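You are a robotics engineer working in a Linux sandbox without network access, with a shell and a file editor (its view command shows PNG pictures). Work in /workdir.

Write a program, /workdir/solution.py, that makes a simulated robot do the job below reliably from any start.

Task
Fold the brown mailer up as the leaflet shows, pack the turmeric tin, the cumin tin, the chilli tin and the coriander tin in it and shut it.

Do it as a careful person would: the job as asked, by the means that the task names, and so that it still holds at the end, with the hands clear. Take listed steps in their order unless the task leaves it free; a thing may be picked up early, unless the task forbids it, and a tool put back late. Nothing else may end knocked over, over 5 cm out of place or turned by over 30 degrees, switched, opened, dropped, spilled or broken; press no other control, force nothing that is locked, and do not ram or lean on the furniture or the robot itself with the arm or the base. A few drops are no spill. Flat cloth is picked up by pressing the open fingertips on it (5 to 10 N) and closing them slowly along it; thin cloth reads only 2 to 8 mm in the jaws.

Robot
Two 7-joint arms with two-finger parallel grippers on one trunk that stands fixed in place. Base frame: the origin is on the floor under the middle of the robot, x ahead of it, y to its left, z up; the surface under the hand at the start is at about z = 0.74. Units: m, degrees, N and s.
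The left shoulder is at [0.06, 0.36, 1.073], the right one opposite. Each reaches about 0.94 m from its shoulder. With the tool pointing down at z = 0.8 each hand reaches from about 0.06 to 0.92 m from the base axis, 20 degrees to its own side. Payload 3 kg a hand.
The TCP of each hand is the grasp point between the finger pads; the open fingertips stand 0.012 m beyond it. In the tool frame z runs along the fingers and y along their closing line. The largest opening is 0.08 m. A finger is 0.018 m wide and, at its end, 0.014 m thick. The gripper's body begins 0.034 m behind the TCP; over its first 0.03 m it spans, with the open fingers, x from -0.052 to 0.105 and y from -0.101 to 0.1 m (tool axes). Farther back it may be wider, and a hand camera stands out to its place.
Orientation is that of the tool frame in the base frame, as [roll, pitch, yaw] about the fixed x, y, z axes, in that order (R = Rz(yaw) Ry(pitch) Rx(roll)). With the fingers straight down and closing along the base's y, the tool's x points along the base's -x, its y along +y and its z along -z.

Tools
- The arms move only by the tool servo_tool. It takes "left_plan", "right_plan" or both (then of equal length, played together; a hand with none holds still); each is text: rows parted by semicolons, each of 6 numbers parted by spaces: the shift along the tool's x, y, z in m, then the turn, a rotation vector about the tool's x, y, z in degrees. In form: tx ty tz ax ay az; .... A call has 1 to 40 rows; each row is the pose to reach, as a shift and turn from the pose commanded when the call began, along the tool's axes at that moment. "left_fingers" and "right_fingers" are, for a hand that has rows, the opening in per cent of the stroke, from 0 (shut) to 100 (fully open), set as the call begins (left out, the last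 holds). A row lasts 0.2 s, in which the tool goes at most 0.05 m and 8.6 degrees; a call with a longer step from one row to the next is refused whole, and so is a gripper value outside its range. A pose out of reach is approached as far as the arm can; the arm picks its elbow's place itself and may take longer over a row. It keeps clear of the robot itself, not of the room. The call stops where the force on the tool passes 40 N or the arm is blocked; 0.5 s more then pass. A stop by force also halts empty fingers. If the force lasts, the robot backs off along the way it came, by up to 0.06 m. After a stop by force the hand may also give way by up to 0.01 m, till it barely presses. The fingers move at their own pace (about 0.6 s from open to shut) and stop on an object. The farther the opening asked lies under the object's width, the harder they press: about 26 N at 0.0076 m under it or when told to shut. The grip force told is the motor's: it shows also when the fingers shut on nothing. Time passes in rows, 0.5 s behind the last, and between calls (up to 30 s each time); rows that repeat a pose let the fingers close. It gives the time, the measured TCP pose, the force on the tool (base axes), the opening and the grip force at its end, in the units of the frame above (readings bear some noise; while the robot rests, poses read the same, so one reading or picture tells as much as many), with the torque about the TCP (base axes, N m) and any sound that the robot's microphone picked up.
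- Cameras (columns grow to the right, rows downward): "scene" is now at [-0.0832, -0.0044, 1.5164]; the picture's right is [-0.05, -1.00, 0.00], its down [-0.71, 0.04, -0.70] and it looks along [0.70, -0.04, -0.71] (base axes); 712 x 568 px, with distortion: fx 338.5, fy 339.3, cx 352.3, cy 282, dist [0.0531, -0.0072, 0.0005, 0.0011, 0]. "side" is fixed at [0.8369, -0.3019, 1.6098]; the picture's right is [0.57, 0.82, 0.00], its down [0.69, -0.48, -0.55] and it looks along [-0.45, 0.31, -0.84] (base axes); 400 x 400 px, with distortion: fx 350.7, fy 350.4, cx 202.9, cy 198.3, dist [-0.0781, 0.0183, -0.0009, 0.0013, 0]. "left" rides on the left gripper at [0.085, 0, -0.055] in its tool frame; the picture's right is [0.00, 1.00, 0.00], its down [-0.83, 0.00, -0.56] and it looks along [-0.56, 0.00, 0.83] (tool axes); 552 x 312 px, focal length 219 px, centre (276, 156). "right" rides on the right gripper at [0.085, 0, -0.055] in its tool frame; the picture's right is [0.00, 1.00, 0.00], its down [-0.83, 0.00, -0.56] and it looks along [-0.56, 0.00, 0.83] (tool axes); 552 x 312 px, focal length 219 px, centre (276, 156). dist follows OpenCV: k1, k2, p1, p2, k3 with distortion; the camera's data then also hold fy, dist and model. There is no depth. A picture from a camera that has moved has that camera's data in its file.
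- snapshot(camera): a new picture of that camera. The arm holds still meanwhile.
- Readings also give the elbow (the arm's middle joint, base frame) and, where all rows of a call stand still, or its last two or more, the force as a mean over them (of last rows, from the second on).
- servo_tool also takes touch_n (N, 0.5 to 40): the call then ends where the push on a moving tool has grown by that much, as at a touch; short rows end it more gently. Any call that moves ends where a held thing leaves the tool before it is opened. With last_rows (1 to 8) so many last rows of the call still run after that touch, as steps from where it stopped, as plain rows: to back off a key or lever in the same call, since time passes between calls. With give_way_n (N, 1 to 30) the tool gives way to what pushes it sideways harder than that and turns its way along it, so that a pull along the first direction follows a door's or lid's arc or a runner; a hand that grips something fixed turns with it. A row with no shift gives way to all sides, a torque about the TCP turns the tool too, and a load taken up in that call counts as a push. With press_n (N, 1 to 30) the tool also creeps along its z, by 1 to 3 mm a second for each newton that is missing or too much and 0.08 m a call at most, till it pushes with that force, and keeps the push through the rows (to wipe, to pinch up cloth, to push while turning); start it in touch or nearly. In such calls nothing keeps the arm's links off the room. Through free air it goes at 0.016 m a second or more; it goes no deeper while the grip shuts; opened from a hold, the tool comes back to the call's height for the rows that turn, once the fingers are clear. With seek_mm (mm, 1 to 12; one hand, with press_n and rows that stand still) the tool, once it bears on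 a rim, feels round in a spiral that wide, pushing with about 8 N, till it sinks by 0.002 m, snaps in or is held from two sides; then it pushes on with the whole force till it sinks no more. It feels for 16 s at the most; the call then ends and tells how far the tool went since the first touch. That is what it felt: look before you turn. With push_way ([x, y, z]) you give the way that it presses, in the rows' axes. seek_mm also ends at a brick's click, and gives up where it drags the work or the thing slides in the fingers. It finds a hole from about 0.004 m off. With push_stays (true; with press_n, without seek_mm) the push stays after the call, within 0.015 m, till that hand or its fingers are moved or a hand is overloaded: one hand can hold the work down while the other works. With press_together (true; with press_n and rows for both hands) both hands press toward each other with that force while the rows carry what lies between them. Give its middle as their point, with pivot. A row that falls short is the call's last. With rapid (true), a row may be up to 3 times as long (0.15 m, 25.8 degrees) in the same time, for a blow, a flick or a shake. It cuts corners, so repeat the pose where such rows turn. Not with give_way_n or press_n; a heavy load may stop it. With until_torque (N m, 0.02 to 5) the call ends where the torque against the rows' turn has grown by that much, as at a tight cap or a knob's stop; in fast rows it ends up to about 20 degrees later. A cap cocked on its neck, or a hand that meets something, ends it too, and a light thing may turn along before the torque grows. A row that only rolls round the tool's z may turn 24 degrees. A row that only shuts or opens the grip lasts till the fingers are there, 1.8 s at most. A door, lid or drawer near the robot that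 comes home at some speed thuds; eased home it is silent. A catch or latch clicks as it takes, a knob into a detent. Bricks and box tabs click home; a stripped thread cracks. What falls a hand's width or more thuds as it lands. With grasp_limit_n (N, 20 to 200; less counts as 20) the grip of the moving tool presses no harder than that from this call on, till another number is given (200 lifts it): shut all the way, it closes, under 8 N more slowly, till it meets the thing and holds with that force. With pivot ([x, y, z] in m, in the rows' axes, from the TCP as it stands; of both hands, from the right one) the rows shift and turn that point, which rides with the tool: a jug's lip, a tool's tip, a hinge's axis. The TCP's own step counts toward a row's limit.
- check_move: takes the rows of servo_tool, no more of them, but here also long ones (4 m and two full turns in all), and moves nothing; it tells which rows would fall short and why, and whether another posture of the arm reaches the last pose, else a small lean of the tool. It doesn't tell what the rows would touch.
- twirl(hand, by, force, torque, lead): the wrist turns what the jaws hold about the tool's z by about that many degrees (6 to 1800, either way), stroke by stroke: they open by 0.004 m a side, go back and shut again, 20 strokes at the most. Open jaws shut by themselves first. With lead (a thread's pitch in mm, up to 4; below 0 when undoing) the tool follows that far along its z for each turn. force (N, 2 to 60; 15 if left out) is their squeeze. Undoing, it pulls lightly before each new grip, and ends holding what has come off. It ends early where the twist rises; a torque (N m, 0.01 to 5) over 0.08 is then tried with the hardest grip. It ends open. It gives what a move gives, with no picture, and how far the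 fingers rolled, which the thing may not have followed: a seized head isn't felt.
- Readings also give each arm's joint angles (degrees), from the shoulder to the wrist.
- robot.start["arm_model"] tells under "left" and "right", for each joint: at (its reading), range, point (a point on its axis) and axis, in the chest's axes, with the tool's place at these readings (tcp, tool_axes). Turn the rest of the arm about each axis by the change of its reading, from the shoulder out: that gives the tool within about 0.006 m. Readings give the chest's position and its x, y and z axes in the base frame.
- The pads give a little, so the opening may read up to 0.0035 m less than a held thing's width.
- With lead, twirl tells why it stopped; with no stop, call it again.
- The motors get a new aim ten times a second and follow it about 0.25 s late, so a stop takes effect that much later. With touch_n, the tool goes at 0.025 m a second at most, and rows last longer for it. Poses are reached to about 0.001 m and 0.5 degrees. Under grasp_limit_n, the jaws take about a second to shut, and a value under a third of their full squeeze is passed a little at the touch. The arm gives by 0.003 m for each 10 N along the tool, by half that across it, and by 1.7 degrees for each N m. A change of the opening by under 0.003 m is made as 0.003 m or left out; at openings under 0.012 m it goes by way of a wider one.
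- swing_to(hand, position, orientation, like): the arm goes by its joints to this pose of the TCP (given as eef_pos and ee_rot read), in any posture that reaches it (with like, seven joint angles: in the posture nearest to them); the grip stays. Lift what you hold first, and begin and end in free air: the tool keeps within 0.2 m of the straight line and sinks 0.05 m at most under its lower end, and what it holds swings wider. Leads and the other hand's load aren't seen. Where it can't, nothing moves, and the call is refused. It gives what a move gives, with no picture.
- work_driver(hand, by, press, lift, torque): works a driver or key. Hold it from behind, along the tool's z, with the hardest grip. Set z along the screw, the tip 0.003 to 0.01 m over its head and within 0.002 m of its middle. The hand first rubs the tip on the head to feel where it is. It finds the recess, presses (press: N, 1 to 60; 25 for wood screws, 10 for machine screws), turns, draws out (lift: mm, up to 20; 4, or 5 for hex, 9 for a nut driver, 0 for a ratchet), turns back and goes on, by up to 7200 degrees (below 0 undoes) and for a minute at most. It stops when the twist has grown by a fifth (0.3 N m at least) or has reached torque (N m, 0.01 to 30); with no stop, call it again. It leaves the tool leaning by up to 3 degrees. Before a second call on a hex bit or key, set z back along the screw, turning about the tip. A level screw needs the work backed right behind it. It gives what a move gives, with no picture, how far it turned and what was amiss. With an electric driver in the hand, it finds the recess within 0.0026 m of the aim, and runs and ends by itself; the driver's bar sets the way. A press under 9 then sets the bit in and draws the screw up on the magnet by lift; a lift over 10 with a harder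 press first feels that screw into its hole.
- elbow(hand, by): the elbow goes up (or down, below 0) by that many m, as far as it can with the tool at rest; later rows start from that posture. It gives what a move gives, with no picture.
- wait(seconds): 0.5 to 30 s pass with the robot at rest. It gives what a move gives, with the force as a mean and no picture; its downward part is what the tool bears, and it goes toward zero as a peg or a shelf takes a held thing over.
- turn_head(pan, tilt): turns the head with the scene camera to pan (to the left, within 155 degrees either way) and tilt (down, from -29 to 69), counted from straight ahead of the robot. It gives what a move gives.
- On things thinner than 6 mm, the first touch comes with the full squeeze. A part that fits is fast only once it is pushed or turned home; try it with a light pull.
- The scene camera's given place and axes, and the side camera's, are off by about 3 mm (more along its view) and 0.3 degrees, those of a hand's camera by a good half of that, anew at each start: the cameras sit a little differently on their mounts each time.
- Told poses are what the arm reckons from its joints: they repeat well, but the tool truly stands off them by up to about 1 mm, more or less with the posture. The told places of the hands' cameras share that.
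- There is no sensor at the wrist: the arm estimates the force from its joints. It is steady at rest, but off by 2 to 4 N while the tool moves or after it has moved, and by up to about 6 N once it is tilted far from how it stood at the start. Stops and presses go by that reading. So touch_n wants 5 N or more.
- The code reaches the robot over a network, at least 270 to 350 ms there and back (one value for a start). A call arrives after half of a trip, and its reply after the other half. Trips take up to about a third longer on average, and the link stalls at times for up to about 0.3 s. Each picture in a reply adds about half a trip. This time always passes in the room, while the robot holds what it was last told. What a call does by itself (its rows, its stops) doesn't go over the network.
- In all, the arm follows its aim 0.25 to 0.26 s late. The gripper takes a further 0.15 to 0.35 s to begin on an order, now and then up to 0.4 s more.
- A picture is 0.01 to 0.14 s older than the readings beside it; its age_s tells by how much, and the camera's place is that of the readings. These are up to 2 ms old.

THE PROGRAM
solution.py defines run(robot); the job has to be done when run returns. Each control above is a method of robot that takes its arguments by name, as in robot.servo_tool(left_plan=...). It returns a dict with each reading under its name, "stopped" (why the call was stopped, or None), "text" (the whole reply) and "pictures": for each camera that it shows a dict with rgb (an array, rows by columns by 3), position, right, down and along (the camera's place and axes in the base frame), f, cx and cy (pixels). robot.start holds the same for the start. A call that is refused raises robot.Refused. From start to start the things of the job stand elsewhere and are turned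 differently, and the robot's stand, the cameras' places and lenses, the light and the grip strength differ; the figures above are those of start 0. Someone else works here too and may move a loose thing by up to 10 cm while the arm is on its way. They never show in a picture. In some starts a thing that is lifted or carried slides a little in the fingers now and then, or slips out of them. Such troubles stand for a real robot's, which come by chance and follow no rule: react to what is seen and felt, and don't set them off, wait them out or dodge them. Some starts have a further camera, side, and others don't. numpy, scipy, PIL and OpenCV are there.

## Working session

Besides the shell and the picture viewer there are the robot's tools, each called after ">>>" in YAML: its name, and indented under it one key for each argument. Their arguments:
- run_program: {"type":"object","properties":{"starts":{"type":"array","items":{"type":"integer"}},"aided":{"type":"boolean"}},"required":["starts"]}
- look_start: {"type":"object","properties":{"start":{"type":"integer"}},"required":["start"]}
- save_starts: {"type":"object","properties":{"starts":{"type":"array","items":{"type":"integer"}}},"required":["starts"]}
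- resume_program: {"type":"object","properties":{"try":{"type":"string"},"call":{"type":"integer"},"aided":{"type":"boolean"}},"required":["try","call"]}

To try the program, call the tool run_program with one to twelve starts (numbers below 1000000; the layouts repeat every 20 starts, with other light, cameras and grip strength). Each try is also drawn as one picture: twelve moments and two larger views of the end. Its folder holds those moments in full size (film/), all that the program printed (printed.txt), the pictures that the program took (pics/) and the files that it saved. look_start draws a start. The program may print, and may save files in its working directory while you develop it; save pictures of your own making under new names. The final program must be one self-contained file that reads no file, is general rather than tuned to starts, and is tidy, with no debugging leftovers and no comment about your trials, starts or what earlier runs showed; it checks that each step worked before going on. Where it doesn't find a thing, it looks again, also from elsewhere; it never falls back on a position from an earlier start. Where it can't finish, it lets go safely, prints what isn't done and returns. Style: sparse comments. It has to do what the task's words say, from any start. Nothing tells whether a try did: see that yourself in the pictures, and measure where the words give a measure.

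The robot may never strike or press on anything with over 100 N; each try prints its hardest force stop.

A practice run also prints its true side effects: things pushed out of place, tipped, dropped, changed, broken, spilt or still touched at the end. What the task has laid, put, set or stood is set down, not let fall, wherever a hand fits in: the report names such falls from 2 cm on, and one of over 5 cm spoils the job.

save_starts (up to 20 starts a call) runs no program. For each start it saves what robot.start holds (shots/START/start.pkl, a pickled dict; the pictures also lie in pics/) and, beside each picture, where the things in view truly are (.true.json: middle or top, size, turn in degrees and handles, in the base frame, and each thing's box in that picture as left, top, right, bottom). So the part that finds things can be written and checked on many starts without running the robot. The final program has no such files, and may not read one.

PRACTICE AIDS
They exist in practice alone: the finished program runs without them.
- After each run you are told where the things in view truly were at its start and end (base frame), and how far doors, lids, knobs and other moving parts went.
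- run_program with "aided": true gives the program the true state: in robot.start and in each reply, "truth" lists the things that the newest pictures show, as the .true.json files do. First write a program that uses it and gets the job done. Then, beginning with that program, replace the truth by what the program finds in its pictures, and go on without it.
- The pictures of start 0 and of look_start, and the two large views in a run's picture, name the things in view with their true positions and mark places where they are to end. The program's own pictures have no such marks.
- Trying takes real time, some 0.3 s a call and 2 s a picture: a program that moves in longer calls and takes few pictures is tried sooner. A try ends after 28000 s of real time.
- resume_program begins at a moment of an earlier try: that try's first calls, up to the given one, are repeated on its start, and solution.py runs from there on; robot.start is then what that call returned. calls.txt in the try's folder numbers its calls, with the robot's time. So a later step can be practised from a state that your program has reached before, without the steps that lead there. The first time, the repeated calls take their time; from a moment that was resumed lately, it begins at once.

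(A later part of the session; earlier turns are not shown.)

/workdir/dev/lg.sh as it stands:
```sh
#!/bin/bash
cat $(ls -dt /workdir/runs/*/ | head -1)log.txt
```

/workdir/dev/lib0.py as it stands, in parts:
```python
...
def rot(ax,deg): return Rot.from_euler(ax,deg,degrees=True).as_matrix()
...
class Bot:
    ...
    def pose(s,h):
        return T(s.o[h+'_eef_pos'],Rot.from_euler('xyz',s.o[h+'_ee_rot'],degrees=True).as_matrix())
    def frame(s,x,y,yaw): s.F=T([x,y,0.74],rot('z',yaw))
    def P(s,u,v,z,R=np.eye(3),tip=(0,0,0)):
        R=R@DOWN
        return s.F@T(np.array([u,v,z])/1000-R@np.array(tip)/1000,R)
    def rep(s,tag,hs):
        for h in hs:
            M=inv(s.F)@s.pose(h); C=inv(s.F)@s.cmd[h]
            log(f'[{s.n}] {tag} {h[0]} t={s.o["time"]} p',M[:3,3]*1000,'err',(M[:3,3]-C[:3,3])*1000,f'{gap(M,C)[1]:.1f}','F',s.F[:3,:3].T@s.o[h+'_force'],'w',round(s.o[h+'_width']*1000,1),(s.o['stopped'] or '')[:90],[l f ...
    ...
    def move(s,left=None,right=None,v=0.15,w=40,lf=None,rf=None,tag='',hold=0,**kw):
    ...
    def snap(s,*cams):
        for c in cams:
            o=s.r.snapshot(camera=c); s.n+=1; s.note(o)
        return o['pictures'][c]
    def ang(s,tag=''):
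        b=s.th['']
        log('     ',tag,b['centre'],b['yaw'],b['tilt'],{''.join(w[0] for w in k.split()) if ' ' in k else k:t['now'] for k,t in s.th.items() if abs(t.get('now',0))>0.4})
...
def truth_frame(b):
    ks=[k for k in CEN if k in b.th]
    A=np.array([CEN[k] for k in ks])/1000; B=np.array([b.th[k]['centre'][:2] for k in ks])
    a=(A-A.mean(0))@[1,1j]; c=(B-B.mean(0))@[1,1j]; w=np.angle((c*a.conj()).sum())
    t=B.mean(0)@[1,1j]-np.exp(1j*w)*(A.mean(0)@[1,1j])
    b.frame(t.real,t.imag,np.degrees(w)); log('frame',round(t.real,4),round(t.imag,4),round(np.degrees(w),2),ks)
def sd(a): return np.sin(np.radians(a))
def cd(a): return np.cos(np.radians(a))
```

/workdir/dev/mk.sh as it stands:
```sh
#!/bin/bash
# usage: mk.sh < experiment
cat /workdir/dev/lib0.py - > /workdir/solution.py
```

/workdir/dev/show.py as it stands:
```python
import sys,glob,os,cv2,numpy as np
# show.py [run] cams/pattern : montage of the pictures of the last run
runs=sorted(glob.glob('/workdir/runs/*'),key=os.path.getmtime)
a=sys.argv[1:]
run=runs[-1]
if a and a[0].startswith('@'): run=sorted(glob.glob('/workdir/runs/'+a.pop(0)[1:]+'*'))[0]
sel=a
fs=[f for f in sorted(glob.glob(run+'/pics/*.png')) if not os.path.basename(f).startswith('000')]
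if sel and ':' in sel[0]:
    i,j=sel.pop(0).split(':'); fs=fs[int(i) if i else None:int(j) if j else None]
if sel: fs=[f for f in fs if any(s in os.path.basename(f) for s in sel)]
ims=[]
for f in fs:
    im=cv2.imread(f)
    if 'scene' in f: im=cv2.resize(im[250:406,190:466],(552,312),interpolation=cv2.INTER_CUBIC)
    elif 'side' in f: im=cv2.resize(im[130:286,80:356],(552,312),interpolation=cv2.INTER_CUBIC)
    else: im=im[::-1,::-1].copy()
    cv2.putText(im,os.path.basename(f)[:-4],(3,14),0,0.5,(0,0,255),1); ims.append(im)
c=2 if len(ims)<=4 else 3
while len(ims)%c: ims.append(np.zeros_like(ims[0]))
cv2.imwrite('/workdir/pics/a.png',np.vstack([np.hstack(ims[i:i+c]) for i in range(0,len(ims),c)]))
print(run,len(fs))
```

```bash
cd /workdir; cat >> dev/lib0.py <<'E'
def up(b,h,dz,**kw):
    M=b.cmd[h].copy(); M[2,3]+=dz/1000; b.move(**{h:M},**kw); b.cmd[h]=b.pose(h)
E
dev/mk.sh <<'E'
def run(robot):
    b=Bot(robot); P=b.P; b.frame(0.4525,0.062,-1.8)
    L=rot('y',15)@rot('z',-180); tl=(9,0,12.4)
    up(b,'left',15); b.move(left=P(25,50,5,L,tl))
    b.move(left=P(25,50,-4,L,tl),v=.003)
    R=rot('y',-35); tp=(-9,0,12.4)
    b.move(right=[P(-125,-50,3,R,tp),P(-102,-50,7,R,tp)],v=.03); b.ang()
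    def arc(a,r=42): return P(-54-r*cd(a)-1.3*sd(a),-50,1.3+r*sd(a)-1.3*cd(a),R,tp)
    lo=16
    for hi in (36,60,90,110,130):
        b.move(right=[arc(a) for a in range(lo,hi+1,2)],v=.03,tag=f'a{hi}',hold=2); b.ang('held')
        if hi in(90,130): b.snap('right')
        lo=int(hi*.35)//2*2
        b.move(right=[arc(a) for a in range(hi,lo-1,-6)],v=.04,tag=f'a{lo}',hold=2); b.ang('free')
    robot.wait(seconds=20);b.snap('right'); b.ang()
E
```

```text
(no output)
```

>>> resume_program:
  try: "008_start7"
  call: 33
  aided: true

```text
start 7: the program ran to its end; ended at 149 s after 20 calls; force stops 0; side effects: kit is still touched; kit left side is still touched; picture: runs/010_start7/film.png
truly, at the start (base frame, m): brown mailer middle [0.484, 0.061, 0.741], turned -93.0 degrees; turmeric tin middle [0.588, 0.27, 0.753], turned -65.0 degrees; brown mailer inside top [0.488, 0.061, 0.743], turned -93.0 degrees; cumin tin middle [0.7, 0.245, 0.753], turned -164.0 degrees; chilli tin middle [0.582, -0.232, 0.753], turned -159.0 degrees; coriander tin middle [0.658, -0.208, 0.753], turned 52.0 degrees; brown mailer left wall top middle [0.492, 0.213, 0.741], turned to 0.0 degrees (shut 90.0, open 0.0); brown mailer left outer wall middle [0.49, 0.182, 0.741], turned to -0.0 degrees (shut 90.0, open 0.0); brown mailer left inner wall middle [0.493, 0.243, 0.741], turned to 0.0 degrees (shut 90.0, open 0.0); brown mailer left front ear middle [0.41, 0.179, 0.741], turned to -0.0 degrees (shut 90.0, open 0.0); brown mailer left back ear middle [0.57, 0.17, 0.741], turned to 0.0 degrees (shut 90.0, open 0.0); brown mailer right inner wall middle [0.474, -0.121, 0.741], turned to 0.0 degrees (shut 90.0, open 0.0); brown mailer right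 back ear middle [0.558, -0.056, 0.741], turned to 0.0 degrees (shut 90.0, open 0.0); brown mailer right wall top middle [0.476, -0.091, 0.741], turned to 0.0 degrees (shut 90.0, open 0.0); brown mailer right lid wing middle [0.64, -0.049, 0.741], turned to 0.0 degrees (shut 90.0, open 0.0); brown mailer front wall middle [0.403, 0.065, 0.741], turned to 0.0 degrees (shut 90.0, open 0.0)
truly, at the end (base frame, m): brown mailer middle [0.455, 0.061, 0.741], turned -91.0 degrees; turmeric tin middle [0.588, 0.27, 0.753], turned -65.0 degrees; brown mailer inside top [0.459, 0.061, 0.743], turned -91.0 degrees; cumin tin middle [0.7, 0.245, 0.753], turned -164.0 degrees; chilli tin middle [0.582, -0.232, 0.753], turned -159.0 degrees; coriander tin middle [0.658, -0.208, 0.753], turned 52.0 degrees; brown mailer front wall middle [0.391, 0.062, 0.767], turned to 68.7 degrees (shut 90.0, open 0.0); brown mailer left outer wall middle [0.457, 0.182, 0.741], turned to -0.0 degrees (shut 90.0, open 0.0); brown mailer right front ear middle [0.389, -0.051, 0.766], turned to 0.0 degrees (shut 90.0, open 0.0); brown mailer back wall middle [0.536, 0.06, 0.742], turned to 0.2 degrees (shut 90.0, open 0.0); brown mailer left back ear middle [0.537, 0.173, 0.742], turned to 0.0 degrees (shut 90.0, open 0.0); brown mailer left wall top middle [0.457, 0.213, 0.741], turned to 0.0 degrees (shut 90.0, open 0.0); brown mailer left front ear middle [0.393, 0.176, 0.766], turned to 0.0 degrees (shut 90.0, open 0.0); brown mailer right outer wall middle [0.453, -0.06, 0.742], turned to 0.0 degrees (shut 90.0, open 0.0); brown mailer left inner wall middle [0.458, 0.243, 0.742], turned to -0.0 degrees (shut 90.0, open 0.0); brown mailer lid middle [0.616, 0.058, 0.742], turned to -0.0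 degrees (shut 90.0, open 0.0)
truly, parts that move: brown mailer left wall top turns from 90 (shut) to 0 (open) degrees: 0 at the start, 0 to 0 on the way, 0 at the end; brown mailer left outer wall turns from 90 (shut) to 0 (open) degrees: -0 at the start, -0 to -0 on the way, -0 at the end; brown mailer left inner wall turns from 90 (shut) to 0 (open) degrees: 0 at the start, 0 to 0 on the way, -0 at the end; brown mailer left front ear turns from 90 (shut) to 0 (open) degrees: -0 at the start, -0 to -0 on the way, 0 at the end; brown mailer left back ear turns from 90 (shut) to 0 (open) degrees: 0 at the start, 0 to 0 on the way, 0 at the end; brown mailer right inner wall turns from 90 (shut) to 0 (open) degrees: 0 at the start, 0 to 0 on the way, 0 at the end; brown mailer right back ear turns from 90 (shut) to 0 (open) degrees: 0 at the start, 0 to 0 on the way, 0 at the end; brown mailer right wall top turns from 90 (shut) to 0 (open) degrees: 0 at the start, 0 to 0 on the way, -0 at the end
```

```bash
cd /workdir; dev/lg.sh | cut -c1-200; python3 dev/show.py
```

```text
[1]  l t=61.7 p [-4.2 40.3 26.8] err [-3.6  0.7 -5.2] 0.7 F [-0.9 -0.3 -1.4] w 80.1  
[2]  l t=62.8 p [19.6 49.8 18.9] err [ 0.1 -0.2 -0.4] 0.1 F [-0.4  0.3  0. ] w 80.1  
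[3]  l t=66.7 p [19.9 49.9 16.8] err [ 0.4 -0.1  6.5] 0.3 F [-7.8  3.2 20.3] w 80.1  
[4]  r t=69.3 p [-117.3  -50.2   12.3] err [-0.8 -0.2  0.3] 0.4 F [-1.4 -1.4 -0.2] w 0.0  
       [0.451, 0.062, 0.741] -92.0 0 {'fw': 16.2}
[5] a36 r t=73.0 p [-104.3  -50.4   29.5] err [-1.  -0.4 -0.4] 0.3 F [-4.  -2.1 -3.6] w 0.0  
      held [0.454, 0.062, 0.742] -91.0 0 {'fw': 36.5}
[6] a12 r t=75.4 p [-111.2  -50.3   15. ] err [-1.3 -0.3  1.2] 0.4 F [-4.9 -0.9  2.9] w 0.0  
      free [0.454, 0.062, 0.741] -91.0 0 {'fw': 21.1}
[7] a60 r t=81.6 p [-91.6 -50.6  41.6] err [-0.9 -0.6 -0.4] 0.3 F [-5.5 -2.1 -2.4] w 0.0  
      held [0.454, 0.061, 0.742] -91.0 1 {'fw': 54.1, 'bw': 0.7}
[8] a20 r t=84.4 p [-107.8  -50.7   22.7] err [-0.4 -0.7  0.5] 0.4 F [-2.4 -0.3 -0.2] w 0.0  
      free [0.454, 0.061, 0.741] -91.0 0 {'fw': 29.3}
[9] a90 r t=92.8 p [-71.6 -50.1  48.4] err [-1.8 -0.1  0.1] 0.4 F [-5.8 -1.3 -1. ] w 0.0  
      held [0.455, 0.061, 0.741] -91.0 0 {'fw': 82.6}
[11] a30 r t=96.8 p [-105.6  -50.8   26.8] err [-0.  -0.8  0.6] 0.4 F [-2.  -0.7 -1.4] w 0.0  
      free [0.455, 0.061, 0.741] -91.0 0 {'fw': 42.5}
[12] a110 r t=105.6 p [-58.3 -50.2  47.8] err [-1.5 -0.2  1.2] 0.4 F [-6.7 -0.9  0.7] w 0.0  
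[13] a110 r t=107.1 p [-56.6 -50.   47. ] err [-1.2 -0.   0.8] 0.4 F [-5.8 -0.5  0.4] w 0.0  
      held [0.455, 0.061, 0.741] -91.0 0 {'fw': 103.9}
[14] a38 r t=111.0 p [-102.3  -50.3   31.5] err [ 0.1 -0.3  0.4] 0.4 F [-1.4 -0.1 -0.4] w 0.0  
      free [0.455, 0.061, 0.741] -91.0 0 {'fw': 55.8}
[15] a130 r t=119.9 p [-52.4 -50.2  46.4] err [-1.2 -0.2  1.8] 0.4 F [-5.6 -0.5  1.4] w 0.0  
[16] a130 r t=122.5 p [-43.4 -49.7  40.3] err [-0.9  0.3  1. ] 0.4 F [-4.6  1.6  2.2] w 0.0  
      held [0.455, 0.061, 0.741] -91.0 0 {'fw': 124.6}
[18] a44 r t=127.3 p [-98.9 -50.8  35.8] err [-0.3 -0.8  0.2] 0.4 F [-1.4 -0.8 -0.2] w 0.0  
      free [0.455, 0.061, 0.741] -91.0 0 {'fw': 68.7}
       [0.455, 0.061, 0.741] -91.0 0 {'fw': 68.7}
/workdir/runs/010_start7 4
```

```bash
cd /workdir; tail -4 runs/010_start7/calls.txt
dev/mk.sh <<'E'
def run(robot):
    b=Bot(robot); P=b.P; b.frame(0.455,0.061,-1.0)
    R=rot('y',-35); tp=(-9,0,12.4)
    def arc(a,r=42): return P(-54-r*cd(a)-1.3*sd(a),-50,1.3+r*sd(a)-1.3*cd(a),R,tp if a<145 else (9,0,12.4))
    lo=44
    for hi,t in ((128,30),(128,0),(140,0),(160,0),(170,0),(178,0),(182,20)):
        b.move(right=[arc(a) for a in range(lo,hi,7)]+[arc(hi)],v=.04,tag=f'a{hi}',hold=2); b.ang('held')
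        if t: b.o=robot.wait(seconds=t); b.rep('wait',['right'])
        if hi in(160,178): b.snap('right')
        lo=60
        b.move(right=[arc(a) for a in range(hi,lo-1,-8)],v=.04,tag=f'a{lo}',hold=2); b.ang('free')
    robot.wait(seconds=30);b.snap('right'); b.ang()
E
```

```text
50 122.9 s snapshot
51 127.3 s servo_tool
52 148.2 s wait
53 148.6 s snapshot
```

>>> resume_program:
  try: "010_start7"
  call: 53
  aided: true

```text
start 7: the program ran to its end; ended at 293 s after 20 calls; force stops 0; side effects: kit is still touched; kit left side is still touched; picture: runs/011_start7/film.png
truly, at the start (base frame, m): brown mailer middle [0.484, 0.061, 0.741], turned -93.0 degrees; turmeric tin middle [0.588, 0.27, 0.753], turned -65.0 degrees; brown mailer inside top [0.488, 0.061, 0.743], turned -93.0 degrees; cumin tin middle [0.7, 0.245, 0.753], turned -164.0 degrees; chilli tin middle [0.582, -0.232, 0.753], turned -159.0 degrees; coriander tin middle [0.658, -0.208, 0.753], turned 52.0 degrees; brown mailer left wall top middle [0.492, 0.213, 0.741], turned to 0.0 degrees (shut 90.0, open 0.0); brown mailer left outer wall middle [0.49, 0.182, 0.741], turned to -0.0 degrees (shut 90.0, open 0.0); brown mailer left inner wall middle [0.493, 0.243, 0.741], turned to 0.0 degrees (shut 90.0, open 0.0); brown mailer left front ear middle [0.41, 0.179, 0.741], turned to -0.0 degrees (shut 90.0, open 0.0); brown mailer left back ear middle [0.57, 0.17, 0.741], turned to 0.0 degrees (shut 90.0, open 0.0); brown mailer right inner wall middle [0.474, -0.121, 0.741], turned to 0.0 degrees (shut 90.0, open 0.0); brown mailer right back ear middle [0.558, -0.056, 0.741], turned to 0.0 degrees (shut 90.0, open 0.0); brown mailer right wall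 top middle [0.476, -0.091, 0.741], turned to 0.0 degrees (shut 90.0, open 0.0); brown mailer right lid wing middle [0.64, -0.049, 0.741], turned to 0.0 degrees (shut 90.0, open 0.0); brown mailer front wall middle [0.403, 0.065, 0.741], turned to 0.0 degrees (shut 90.0, open 0.0)
truly, at the end (base frame, m): brown mailer middle [0.468, 0.058, 0.741], turned -84.0 degrees; turmeric tin middle [0.588, 0.27, 0.753], turned -65.0 degrees; brown mailer inside top [0.472, 0.059, 0.743], turned -84.0 degrees; cumin tin middle [0.7, 0.245, 0.753], turned -164.0 degrees; chilli tin middle [0.582, -0.232, 0.753], turned -159.0 degrees; coriander tin middle [0.658, -0.208, 0.753], turned 52.0 degrees; brown mailer front wall middle [0.417, 0.053, 0.769], turned to 96.0 degrees (shut 90.0, open 0.0); brown mailer left outer wall middle [0.455, 0.179, 0.741], turned to -0.0 degrees (shut 90.0, open 0.0); brown mailer back wall middle [0.549, 0.067, 0.741], turned to 0.0 degrees (shut 90.0, open 0.0); brown mailer right front ear middle [0.413, -0.055, 0.769], turned to -43.1 degrees (shut 90.0, open 0.0); brown mailer left back ear middle [0.535, 0.18, 0.742], turned to 0.0 degrees (shut 90.0, open 0.0); brown mailer left front ear middle [0.389, 0.157, 0.769], turned to -43.5 degrees (shut 90.0, open 0.0); brown mailer left wall top middle [0.451, 0.209, 0.741], turned to 0.0 degrees (shut 90.0, open 0.0); brown mailer left inner wall middle [0.448, 0.239, 0.742], turned to -0.0 degrees (shut 90.0, open 0.0); brown mailer right outer wall middle [0.481, -0.062, 0.742], turned to 0.0 degrees (shut 90.0, open 0.0); brown mailer lid middle [0.629, 0.076, 0.741], turned to -0.0 degrees (shut 90.0, open 0.0)
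truly, parts that move: brown mailer left wall top turns from 90 (shut) to 0 (open) degrees: 0 at the start, 0 to 0 on the way, 0 at the end; brown mailer left outer wall turns from 90 (shut) to 0 (open) degrees: -0 at the start, -0 to -0 on the way, -0 at the end; brown mailer left inner wall turns from 90 (shut) to 0 (open) degrees: 0 at the start, 0 to 0 on the way, -0 at the end; brown mailer left front ear turns from 90 (shut) to 0 (open) degrees: -0 at the start, -76.1 to -0 on the way, -43.5 at the end; brown mailer left back ear turns from 90 (shut) to 0 (open) degrees: 0 at the start, 0 to 0 on the way, 0 at the end; brown mailer right inner wall turns from 90 (shut) to 0 (open) degrees: 0 at the start, 0 to 0 on the way, 0 at the end; brown mailer right back ear turns from 90 (shut) to 0 (open) degrees: 0 at the start, 0 to 0 on the way, 0 at the end; brown mailer right wall top turns from 90 (shut) to 0 (open) degrees: 0 at the start, 0 to 0 on the way, -0 at the end
```

```bash
cd /workdir; dev/lg.sh | cut -c1-200; python3 dev/show.py
```

```text
[1] a128 r t=152.7 p [-44.  -49.6  40.4] err [-0.4  0.4  0.2] 0.0 F [-6.5  1.2  0.9] w 0.0  
      held [0.455, 0.061, 0.741] -91.0 0 {'fw': 127.4}
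[1] wait r t=183.5 p [-43.8 -49.7  40.4] err [-0.2  0.3  0.2] 0.0 F [-5.7  0.9  1.2] w 0.0  
[2] a60 r t=186.6 p [-87.5 -49.7  44.2] err [0.5 0.3 0.7] 0.1 F [-0.3 -0.7  0. ] w 0.0  
      free [0.455, 0.061, 0.741] -91.0 0 {'fw': 75.5}
[3] a128 r t=190.2 p [-43.8 -49.3  41.1] err [-0.2  0.7  0.9] 0.1 F [-3.4  0.9  1.4] w 0.0  
      held [0.455, 0.061, 0.741] -91.0 0 {'fw': 127.3}
[4] a60 r t=193.2 p [-88.  -49.3  43.9] err [0.1 0.7 0.4] 0.1 F [-1.2 -0.1 -0.6] w 0.0  
      free [0.455, 0.061, 0.741] -91.0 0 {'fw': 75.5}
[5] a140 r t=197.1 p [-38.5 -49.   36.4] err [-1.3  1.   2.1] 0.1 F [-6.3  0.2  3.9] w 0.0  
      held [0.455, 0.061, 0.741] -91.0 0 {'fw': 136.8, 'rfe': -4.1, 'lfe': -4.1}
[6] a60 r t=200.5 p [-90.6 -50.   42.1] err [-0.   0.   0.1] 0.1 F [-1.3 -0.3 -0.1] w 0.0  
      free [0.455, 0.061, 0.741] -91.0 0 {'fw': 78.4, 'rfe': -1.0, 'lfe': -1.0}
[7] a160 r t=205.3 p [-16.7 -50.5  34.7] err [-2.  -0.5  2.5] 0.1 F [-8.9 -5.1  7.1] w 0.0  
      held [0.467, 0.059, 0.741] -85.0 0 {'fw': 142.7, 'rfe': -17.0, 'lfe': -17.0}
[9] a60 r t=210.2 p [-87.5 -50.2  44. ] err [ 0.5 -0.2  0.5] 0.1 F [-0.6 -0.6  0.2] w 0.0  
      free [0.467, 0.059, 0.741] -85.0 0 {'fw': 82.7, 'rfe': -5.0, 'lfe': -5.0}
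[10] a170 r t=215.2 p [-15.4 -48.7  31.5] err [-2.7  1.3  6.3] 0.3 F [-8.6 -4.1 19.3] w 0.0  
      held [0.468, 0.059, 0.741] -84.0 0 {'fw': 146.0, 'rfe': -25.5, 'lfe': -25.5}
[11] a60 r t=219.7 p [-86.4 -49.8  44.2] err [0.3 0.2 0.1] 0.1 F [-1.  -0.5 -0.3] w 0.0  
      free [0.468, 0.059, 0.741] -84.0 0 {'fw': 84.9, 'rfe': -9.7, 'lfe': -9.7}
[12] a178 r t=224.9 p [-13.4 -48.7  30.2] err [-1.5  1.3 10.8] 0.5 F [-7.9 -4.7 29.9] w 0.0  
      held [0.468, 0.058, 0.741] -84.0 0 {'fw': 149.7, 'rfe': -36.8, 'lfe': -36.8}
[14] a60 r t=230.1 p [-86.5 -49.7  44.2] err [0.2 0.3 0.1] 0.3 F [-0.3  0.6 -0.9] w 0.0  
      free [0.468, 0.058, 0.741] -84.0 0 {'fw': 89.0, 'rfe': -31.7, 'lfe': -31.7}
[15] a182 r t=235.6 p [-10.9 -48.8  26.5] err [ 0.9  1.2 10. ] 0.7 F [-3.2 -3.4 26.1] w 0.0  
      held [0.468, 0.058, 0.741] -84.0 0 {'fw': 159.9, 'rfe': -74.3, 'lfe': -74.3}
[15] wait r t=256.4 p [-11.  -48.7  26.4] err [0.8 1.3 9.9] 0.6 F [-3.5 -2.9 25.8] w 0.0  
[16] a60 r t=261.3 p [-89.6 -49.7  42.9] err [-0.3  0.3  0.1] 0.3 F [-1.  -1.3 -0.2] w 0.0  
      free [0.468, 0.058, 0.741] -84.0 0 {'fw': 96.0, 'rfe': -43.1, 'lfe': -43.5}
       [0.468, 0.058, 0.741] -84.0 0 {'fw': 96.0, 'rfe': -43.1, 'lfe': -43.5}
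/workdir/runs/011_start7 4
```

```bash
cd /workdir
dev/mk.sh <<'E'
def run(robot):
    b=Bot(robot); truth_frame(b); P=b.P
    H=rot('x',15)@rot('z',90); th=(9,0,12.4)
    R=rot('x',-3); tp=(0,40,12.4)
    b.move(left=P(0,213,60,R,tp),right=[P(0,-200,150,rot('z',45)),P(0,-65,60,H,th)],lf=80,rf=80,v=.2)
    b.move(left=P(0,213,3,R,tp),right=P(0,-65,5,H,th))
    b.move(left=P(0,213,0.7,R,tp),right=P(0,-65,-4,H,th),v=.002)
    b.snap('left')
    for v in (208,206.5,205):
        b.move(left=P(0,v,0.7,R,tp),v=.005,hold=1)
    def arc(a): 
        r=112-a/12
        return P(0,93+r*cd(a),0.7+r*sd(a),R,tp)
    for a in (1,2,4,8,15,25,40):
        b.move(left=arc(a),v=.02,tag=f'a{a}'); b.ang()
        if a in(4,25): b.snap('left')
    b.move(left=P(0,280,90,R,tp)); b.ang()
    b.move(left=P(0,300,100,rot('z',-90)))
    b.snap('left')
    # front
    b.move(right=P(0,-65,30,H,th))
    L=rot('x',-15)@rot('z',-90)
    R=rot('y',-3)@H; tp=(9,40,12.4)
    b.move(right=P(-116,-65,20,R,tp),left=P(0,65,60,L,th))
    b.move(right=P(-116,-65,3,R,tp),left=P(0,65,5,L,th))
    b.move(right=P(-116,-65,0.7,R,tp),left=P(0,65,-6,L,th),v=.002)
    b.snap('right')
    for u in (-109,-107,-105):
        b.move(right=P(u,-65,0.7,R,tp),v=.005,hold=1)
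    def arc(a): 
        r=51-a/30
        return P(-54-r*cd(a),-65,0.7+r*sd(a),R,tp)
    for a in (2,4,8,15,25,40):
        b.move(right=arc(a),v=.02,tag=f'a{a}'); b.ang()
        if a in(4,25): b.snap('right')
    b.move(right=P(-140,-65,60,R,tp)); b.ang()
    b.move(left=P(0,100,250,rot('z',-90)),right=P(-100,-200,250,rot('z',45)))
    b.move(right=P(0,-120,250))
    b.move(left=P(0,100,300,rot('x',-60)@rot('z',-90)))
    b.snap('left')
    b.move(right=P(0,-120,250,rot('z',90)))
    b.snap('left')
E
```

```text
(no output)
```

>>> run_program:
  starts: [7]
  aided: true

```text
start 7: the program ran to its end; ended at 72 s after 42 calls; force stops 0; side effects: none; picture: runs/012_start7/film.png
truly, at the start (base frame, m): brown mailer middle [0.484, 0.061, 0.741], turned -93.0 degrees; turmeric tin middle [0.588, 0.27, 0.753], turned -65.0 degrees; brown mailer inside top [0.488, 0.061, 0.743], turned -93.0 degrees; cumin tin middle [0.7, 0.245, 0.753], turned -164.0 degrees; chilli tin middle [0.582, -0.232, 0.753], turned -159.0 degrees; coriander tin middle [0.658, -0.208, 0.753], turned 52.0 degrees; brown mailer left wall top middle [0.492, 0.213, 0.741], turned to 0.0 degrees (shut 90.0, open 0.0); brown mailer left outer wall middle [0.49, 0.182, 0.741], turned to -0.0 degrees (shut 90.0, open 0.0); brown mailer left inner wall middle [0.493, 0.243, 0.741], turned to 0.0 degrees (shut 90.0, open 0.0); brown mailer left front ear middle [0.41, 0.179, 0.741], turned to -0.0 degrees (shut 90.0, open 0.0); brown mailer left back ear middle [0.57, 0.17, 0.741], turned to 0.0 degrees (shut 90.0, open 0.0); brown mailer right inner wall middle [0.474, -0.121, 0.741], turned to 0.0 degrees (shut 90.0, open 0.0); brown mailer right back ear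 middle [0.558, -0.056, 0.741], turned to 0.0 degrees (shut 90.0, open 0.0); brown mailer right wall top middle [0.476, -0.091, 0.741], turned to 0.0 degrees (shut 90.0, open 0.0); brown mailer right lid wing middle [0.64, -0.049, 0.741], turned to 0.0 degrees (shut 90.0, open 0.0); brown mailer front wall middle [0.403, 0.065, 0.741], turned to 0.0 degrees (shut 90.0, open 0.0)
truly, at the end (base frame, m): brown mailer middle [0.485, 0.061, 0.742], turned -93.0 degrees; turmeric tin middle [0.588, 0.27, 0.753], turned -65.0 degrees; brown mailer inside top [0.489, 0.061, 0.743], turned -93.0 degrees; cumin tin middle [0.7, 0.245, 0.753], turned -164.0 degrees; chilli tin middle [0.582, -0.232, 0.753], turned -159.0 degrees; coriander tin middle [0.658, -0.208, 0.753], turned 52.0 degrees; brown mailer right outer wall middle [0.48, -0.06, 0.742], turned to 0.0 degrees (shut 90.0, open 0.0); brown mailer right wall top middle [0.478, -0.09, 0.742], turned to -0.0 degrees (shut 90.0, open 0.0); brown mailer right inner wall middle [0.477, -0.121, 0.742], turned to -0.0 degrees (shut 90.0, open 0.0); brown mailer right front ear middle [0.4, -0.048, 0.742], turned to 0.0 degrees (shut 90.0, open 0.0); brown mailer right back ear middle [0.56, -0.056, 0.742], turned to 0.0 degrees (shut 90.0, open 0.0); brown mailer front wall middle [0.404, 0.065, 0.742], turned to 1.1 degrees (shut 90.0, open 0.0); brown mailer back wall middle [0.567, 0.057, 0.741], turned to 0.0 degrees (shut 90.0, open 0.0); brown mailer right lid wing middle [0.643, -0.048, 0.742], turned to 0.0 degrees (shut 90.0, open 0.0); brown mailer left outer wall middle [0.491, 0.182, 0.742], turned to 0.8 degrees (shut 90.0, open 0.0); brown mailer left wall top middle [0.493, 0.213, 0.742], turned to -0.7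 degrees (shut 90.0, open 0.0)
truly, parts that move: brown mailer left wall top turns from 90 (shut) to 0 (open) degrees: 0 at the start, -0.7 to 11.4 on the way, -0.7 at the end; brown mailer left outer wall turns from 90 (shut) to 0 (open) degrees: -0 at the start, -0 to 4 on the way, 0.8 at the end; brown mailer left inner wall turns from 90 (shut) to 0 (open) degrees: 0 at the start, -0.7 to 11 on the way, -0.7 at the end; brown mailer left front ear turns from 90 (shut) to 0 (open) degrees: -0 at the start, -0 to -0 on the way, 0 at the end; brown mailer left back ear turns from 90 (shut) to 0 (open) degrees: 0 at the start, 0 to 0 on the way, 0 at the end; brown mailer right inner wall turns from 90 (shut) to 0 (open) degrees: 0 at the start, 0 to 0 on the way, -0 at the end; brown mailer right back ear turns from 90 (shut) to 0 (open) degrees: 0 at the start, 0 to 0 on the way, 0 at the end; brown mailer right wall top turns from 90 (shut) to 0 (open) degrees: 0 at the start, 0 to 0 on the way, -0 at the end
```

```bash
cd /workdir; dev/lg.sh | cut -c1-200; python3 dev/show.py
```

```text
frame 0.4838 0.0611 -2.98 ['', 'left outer wall', 'left wall top', 'left inner wall', 'right wall top', 'right inner wall', 'front wall']
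[1]  l t=3.1 p [ -0.4 173.3  74.8] err [-0.4 -0.4  0.3] 0.2 F [ 0.  -0.5  0.1] w 80.1  
[1]  r t=3.1 p [  0.1 -59.6  74.5] err [ 0.1 -0.1  0.2] 0.2 F [0.4 0.4 0.3] w 80.1  
[2]  l t=4.4 p [  0.3 173.6  18.3] err [ 0.3 -0.1  0.8] 0.2 F [-0.4  0.2  0.9] w 80.1  
[2]  r t=4.4 p [ -0.1 -60.   19.7] err [-0.1 -0.4  0.4] 0.2 F [-0.1  0.2  0.9] w 80.1  
[3]  l t=9.9 p [ -0.3 173.4  15.4] err [-0.3 -0.4  0.2] 0.2 F [0.6 0.1 1.2] w 80.1  
[3]  r t=9.9 p [ -0.1 -60.2  16.9] err [-0.1 -0.6  6.6] 0.1 F [-3.8 -1.9 14.9] w 80.1  
[5]  l t=12.5 p [ -0.4 168.4  15.5] err [-0.4 -0.3  0.3] 0.2 F [ 0.5  1.3 -0.4] w 80.1  
[6]  l t=14.0 p [ -0.4 168.1  15.6] err [-0.4  0.9  0.4] 0.1 F [ 0.5  6.9 -0.4] w 80.1  
[7]  l t=15.4 p [ -0.3 168.1  15.6] err [-0.3  2.3  0.4] 0.1 F [ 0.1  9.1 -0.3] w 80.1  
[8] a1 l t=16.4 p [ -0.2 167.8  17.1] err [-0.2  2.2 -0. ] 0.1 F [-1.2  9.1 -1.2] w 80.1  
       [0.484, 0.061, 0.741] -93.0 0 {'low': 0.8}
[9] a2 l t=17.5 p [  0.2 167.7  19.2] err [0.2 2.2 0.1] 0.1 F [-0.9  8.5 -0.9] w 80.1  
       [0.484, 0.061, 0.741] -93.0 0 {'lwt': 0.7, 'low': 1.4, 'liw': 0.5}
[10] a4 l t=18.6 p [  0.3 167.4  23. ] err [0.3 2.3 0. ] 0.2 F [ 0.9  8.9 -2.1] w 80.1  
       [0.484, 0.061, 0.741] -93.0 0 {'lwt': 2.2, 'low': 1.8, 'liw': 2.0}
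[12] a8 l t=20.5 p [ -0.2 166.   31.7] err [-0.2  2.   1. ] 0.1 F [ 0.7  6.5 -0.1] w 80.1  
       [0.484, 0.061, 0.741] -93.0 0 {'lwt': 6.5, 'low': 1.9, 'liw': 6.4}
[13] a15 l t=22.4 p [ -0.1 162.1  44.5] err [-0.1  1.4  0.7] 0.2 F [1.8 6.2 0. ] w 80.1  
       [0.484, 0.061, 0.741] -93.0 0 {'lwt': 11.4, 'low': 4.0, 'liw': 11.0}
[14] a25 l t=24.2 p [ -0.6 152.7  62. ] err [-0.6 -0.6  0.4] 0.2 F [ 0.7  0.3 -1.2] w 80.1  
       [0.484, 0.061, 0.741] -93.0 0 {'lwt': -0.7, 'low': 0.9, 'liw': -0.7}
[16] a40 l t=27.1 p [ -0.3 136.7  85.4] err [-0.3 -0.2  0.4] 0.2 F [-0.2  0.6 -2.1] w 80.1  
       [0.484, 0.061, 0.741] -93.0 0 {'lwt': -0.7, 'low': 0.9, 'liw': -0.7}
[17]  l t=29.0 p [ -0.7 240.5 104.4] err [-0.7 -0.2 -0.1] 0.2 F [-0.2 -1.  -0.5] w 80.1  
       [0.484, 0.061, 0.741] -93.0 0 {'lwt': -0.7, 'low': 0.9, 'liw': -0.7}
[18]  l t=32.3 p [ -0.9 299.7 100.2] err [-0.9 -0.3  0.2] 0.3 F [-0.8 -1.6 -0.5] w 80.1  
[20]  r t=34.2 p [  0.  -60.3  44.2] err [ 0.  -0.8 -0.1] 0.2 F [-1.4  1.3 -1.1] w 80.1  
[21]  l t=36.8 p [-0.2 59.  74. ] err [-0.2 -0.5 -0.3] 0.4 F [-0.8  0.1  0. ] w 80.1  
[21]  r t=36.8 p [-76.2 -59.8  36.5] err [ 0.6 -0.3  0.1] 0.3 F [ 1.  -0.  -0.7] w 80.1  
[22]  l t=38.0 p [ 0.  58.9 19. ] err [ 0.  -0.6 -0.3] 0.3 F [-0.9  0.5  1.6] w 80.1  
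[22]  r t=38.0 p [-76.7 -59.7  18.9] err [ 0.1 -0.2 -0.5] 0.3 F [-1.   1.1 -0.3] w 80.1  
[23]  l t=44.5 p [-0.  59.3 16.9] err [-0.  -0.2  8.6] 0.1 F [-7.2  1.6 23.4] w 79.8  
[23]  r t=44.5 p [-77.1 -60.   17.3] err [-0.3 -0.4  0.2] 0.3 F [-0.2  1.2  0.3] w 80.1  
[25]  r t=47.6 p [-70.3 -59.7  17.8] err [-0.5 -0.2  0.7] 0.3 F [-1.2  1.2  0. ] w 80.1  
[26]  r t=49.0 p [-69.  -59.6  17.1] err [-1.2 -0.1  0. ] 0.3 F [-2.8  0.2  1.2] w 80.1  
[27]  r t=50.5 p [-67.5 -60.4  17.3] err [-1.7 -0.8  0.2] 0.4 F [-4.1  0.8 -0.1] w 80.1  
[28] a2 r t=51.5 p [-67.1 -60.2  18.1] err [-1.4 -0.7 -0.8] 0.4 F [-4.5  0.2 -0.7] w 80.1  
       [0.485, 0.061, 0.741] -93.0 0 {'lwt': -0.7, 'low': 0.9, 'liw': -0.7, 'fw': 1.0}
[29] a4 r t=52.6 p [-66.9 -60.4  19.9] err [-1.3 -0.9 -0.7] 0.3 F [-4.5  0.1 -0.5] w 80.1  
       [0.486, 0.061, 0.741] -93.0 0 {'lwt': -0.7, 'low': 0.9, 'liw': -0.7, 'fw': 2.7}
[31] a8 r t=54.1 p [-64.9 -60.   24.3] err [ 0.1 -0.5  0.2] 0.3 F [-1.4  0.9  0.7] w 80.1  
       [0.486, 0.061, 0.741] -93.0 0 {'lwt': -0.7, 'low': 0.9, 'liw': -0.7, 'fw': 1.1}
[32] a15 r t=55.4 p [-63.5 -59.9  30.4] err [ 0.1 -0.4  0.2] 0.4 F [-0.6  0.1 -0.4] w 80.1  
       [0.486, 0.061, 0.741] -93.0 0 {'lwt': -0.7, 'low': 0.9, 'liw': -0.7, 'fw': 1.1}
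[33] a25 r t=56.9 p [-60.6 -59.2  38.6] err [-0.4  0.3  0.3] 0.3 F [-0.6  0.6 -0.9] w 80.1  
       [0.486, 0.061, 0.741] -93.0 0 {'lwt': -0.7, 'low': 0.9, 'liw': -0.7, 'fw': 1.1}
[35] a40 r t=59.1 p [-53.3 -59.5  49.5] err [-0.5  0.   0.5] 0.3 F [ 0.7  0.6 -0.4] w 80.1  
       [0.486, 0.061, 0.741] -93.0 0 {'lwt': -0.7, 'low': 0.9, 'liw': -0.7, 'fw': 1.1}
[36]  r t=60.3 p [-101.4  -59.8   76. ] err [-0.6 -0.3 -0.4] 0.4 F [0.4 2.1 0.3] w 80.1  
       [0.486, 0.061, 0.741] -93.0 0 {'lwt': -0.7, 'low': 0.9, 'liw': -0.7, 'fw': 1.1}
[37]  l t=63.0 p [ -0.6  99.6 250.3] err [-0.6 -0.4  0.3] 0.3 F [ 0.9 -0.8 -1.5] w 80.1  
[37]  r t=63.0 p [-100.5 -200.6  250.4] err [-0.5 -0.6  0.4] 0.2 F [-0.7  0.8  0.4] w 80.1  
[38]  r t=65.1 p [   0.  -120.1  250.8] err [ 0.  -0.1  0.8] 0.3 F [-0.1  0.6  0.4] w 80.1  
[39]  l t=67.5 p [ -0.3  99.5 300.3] err [-0.3 -0.5  0.3] 0.1 F [-1.1  1.3 -3.3] w 80.1  
[41]  r t=71.4 p [   0.4 -120.5  249.9] err [ 0.4 -0.5 -0.1] 0.3 F [ 0.2  0.4 -0.3] w 80.1  
/workdir/runs/012_start7 9
```

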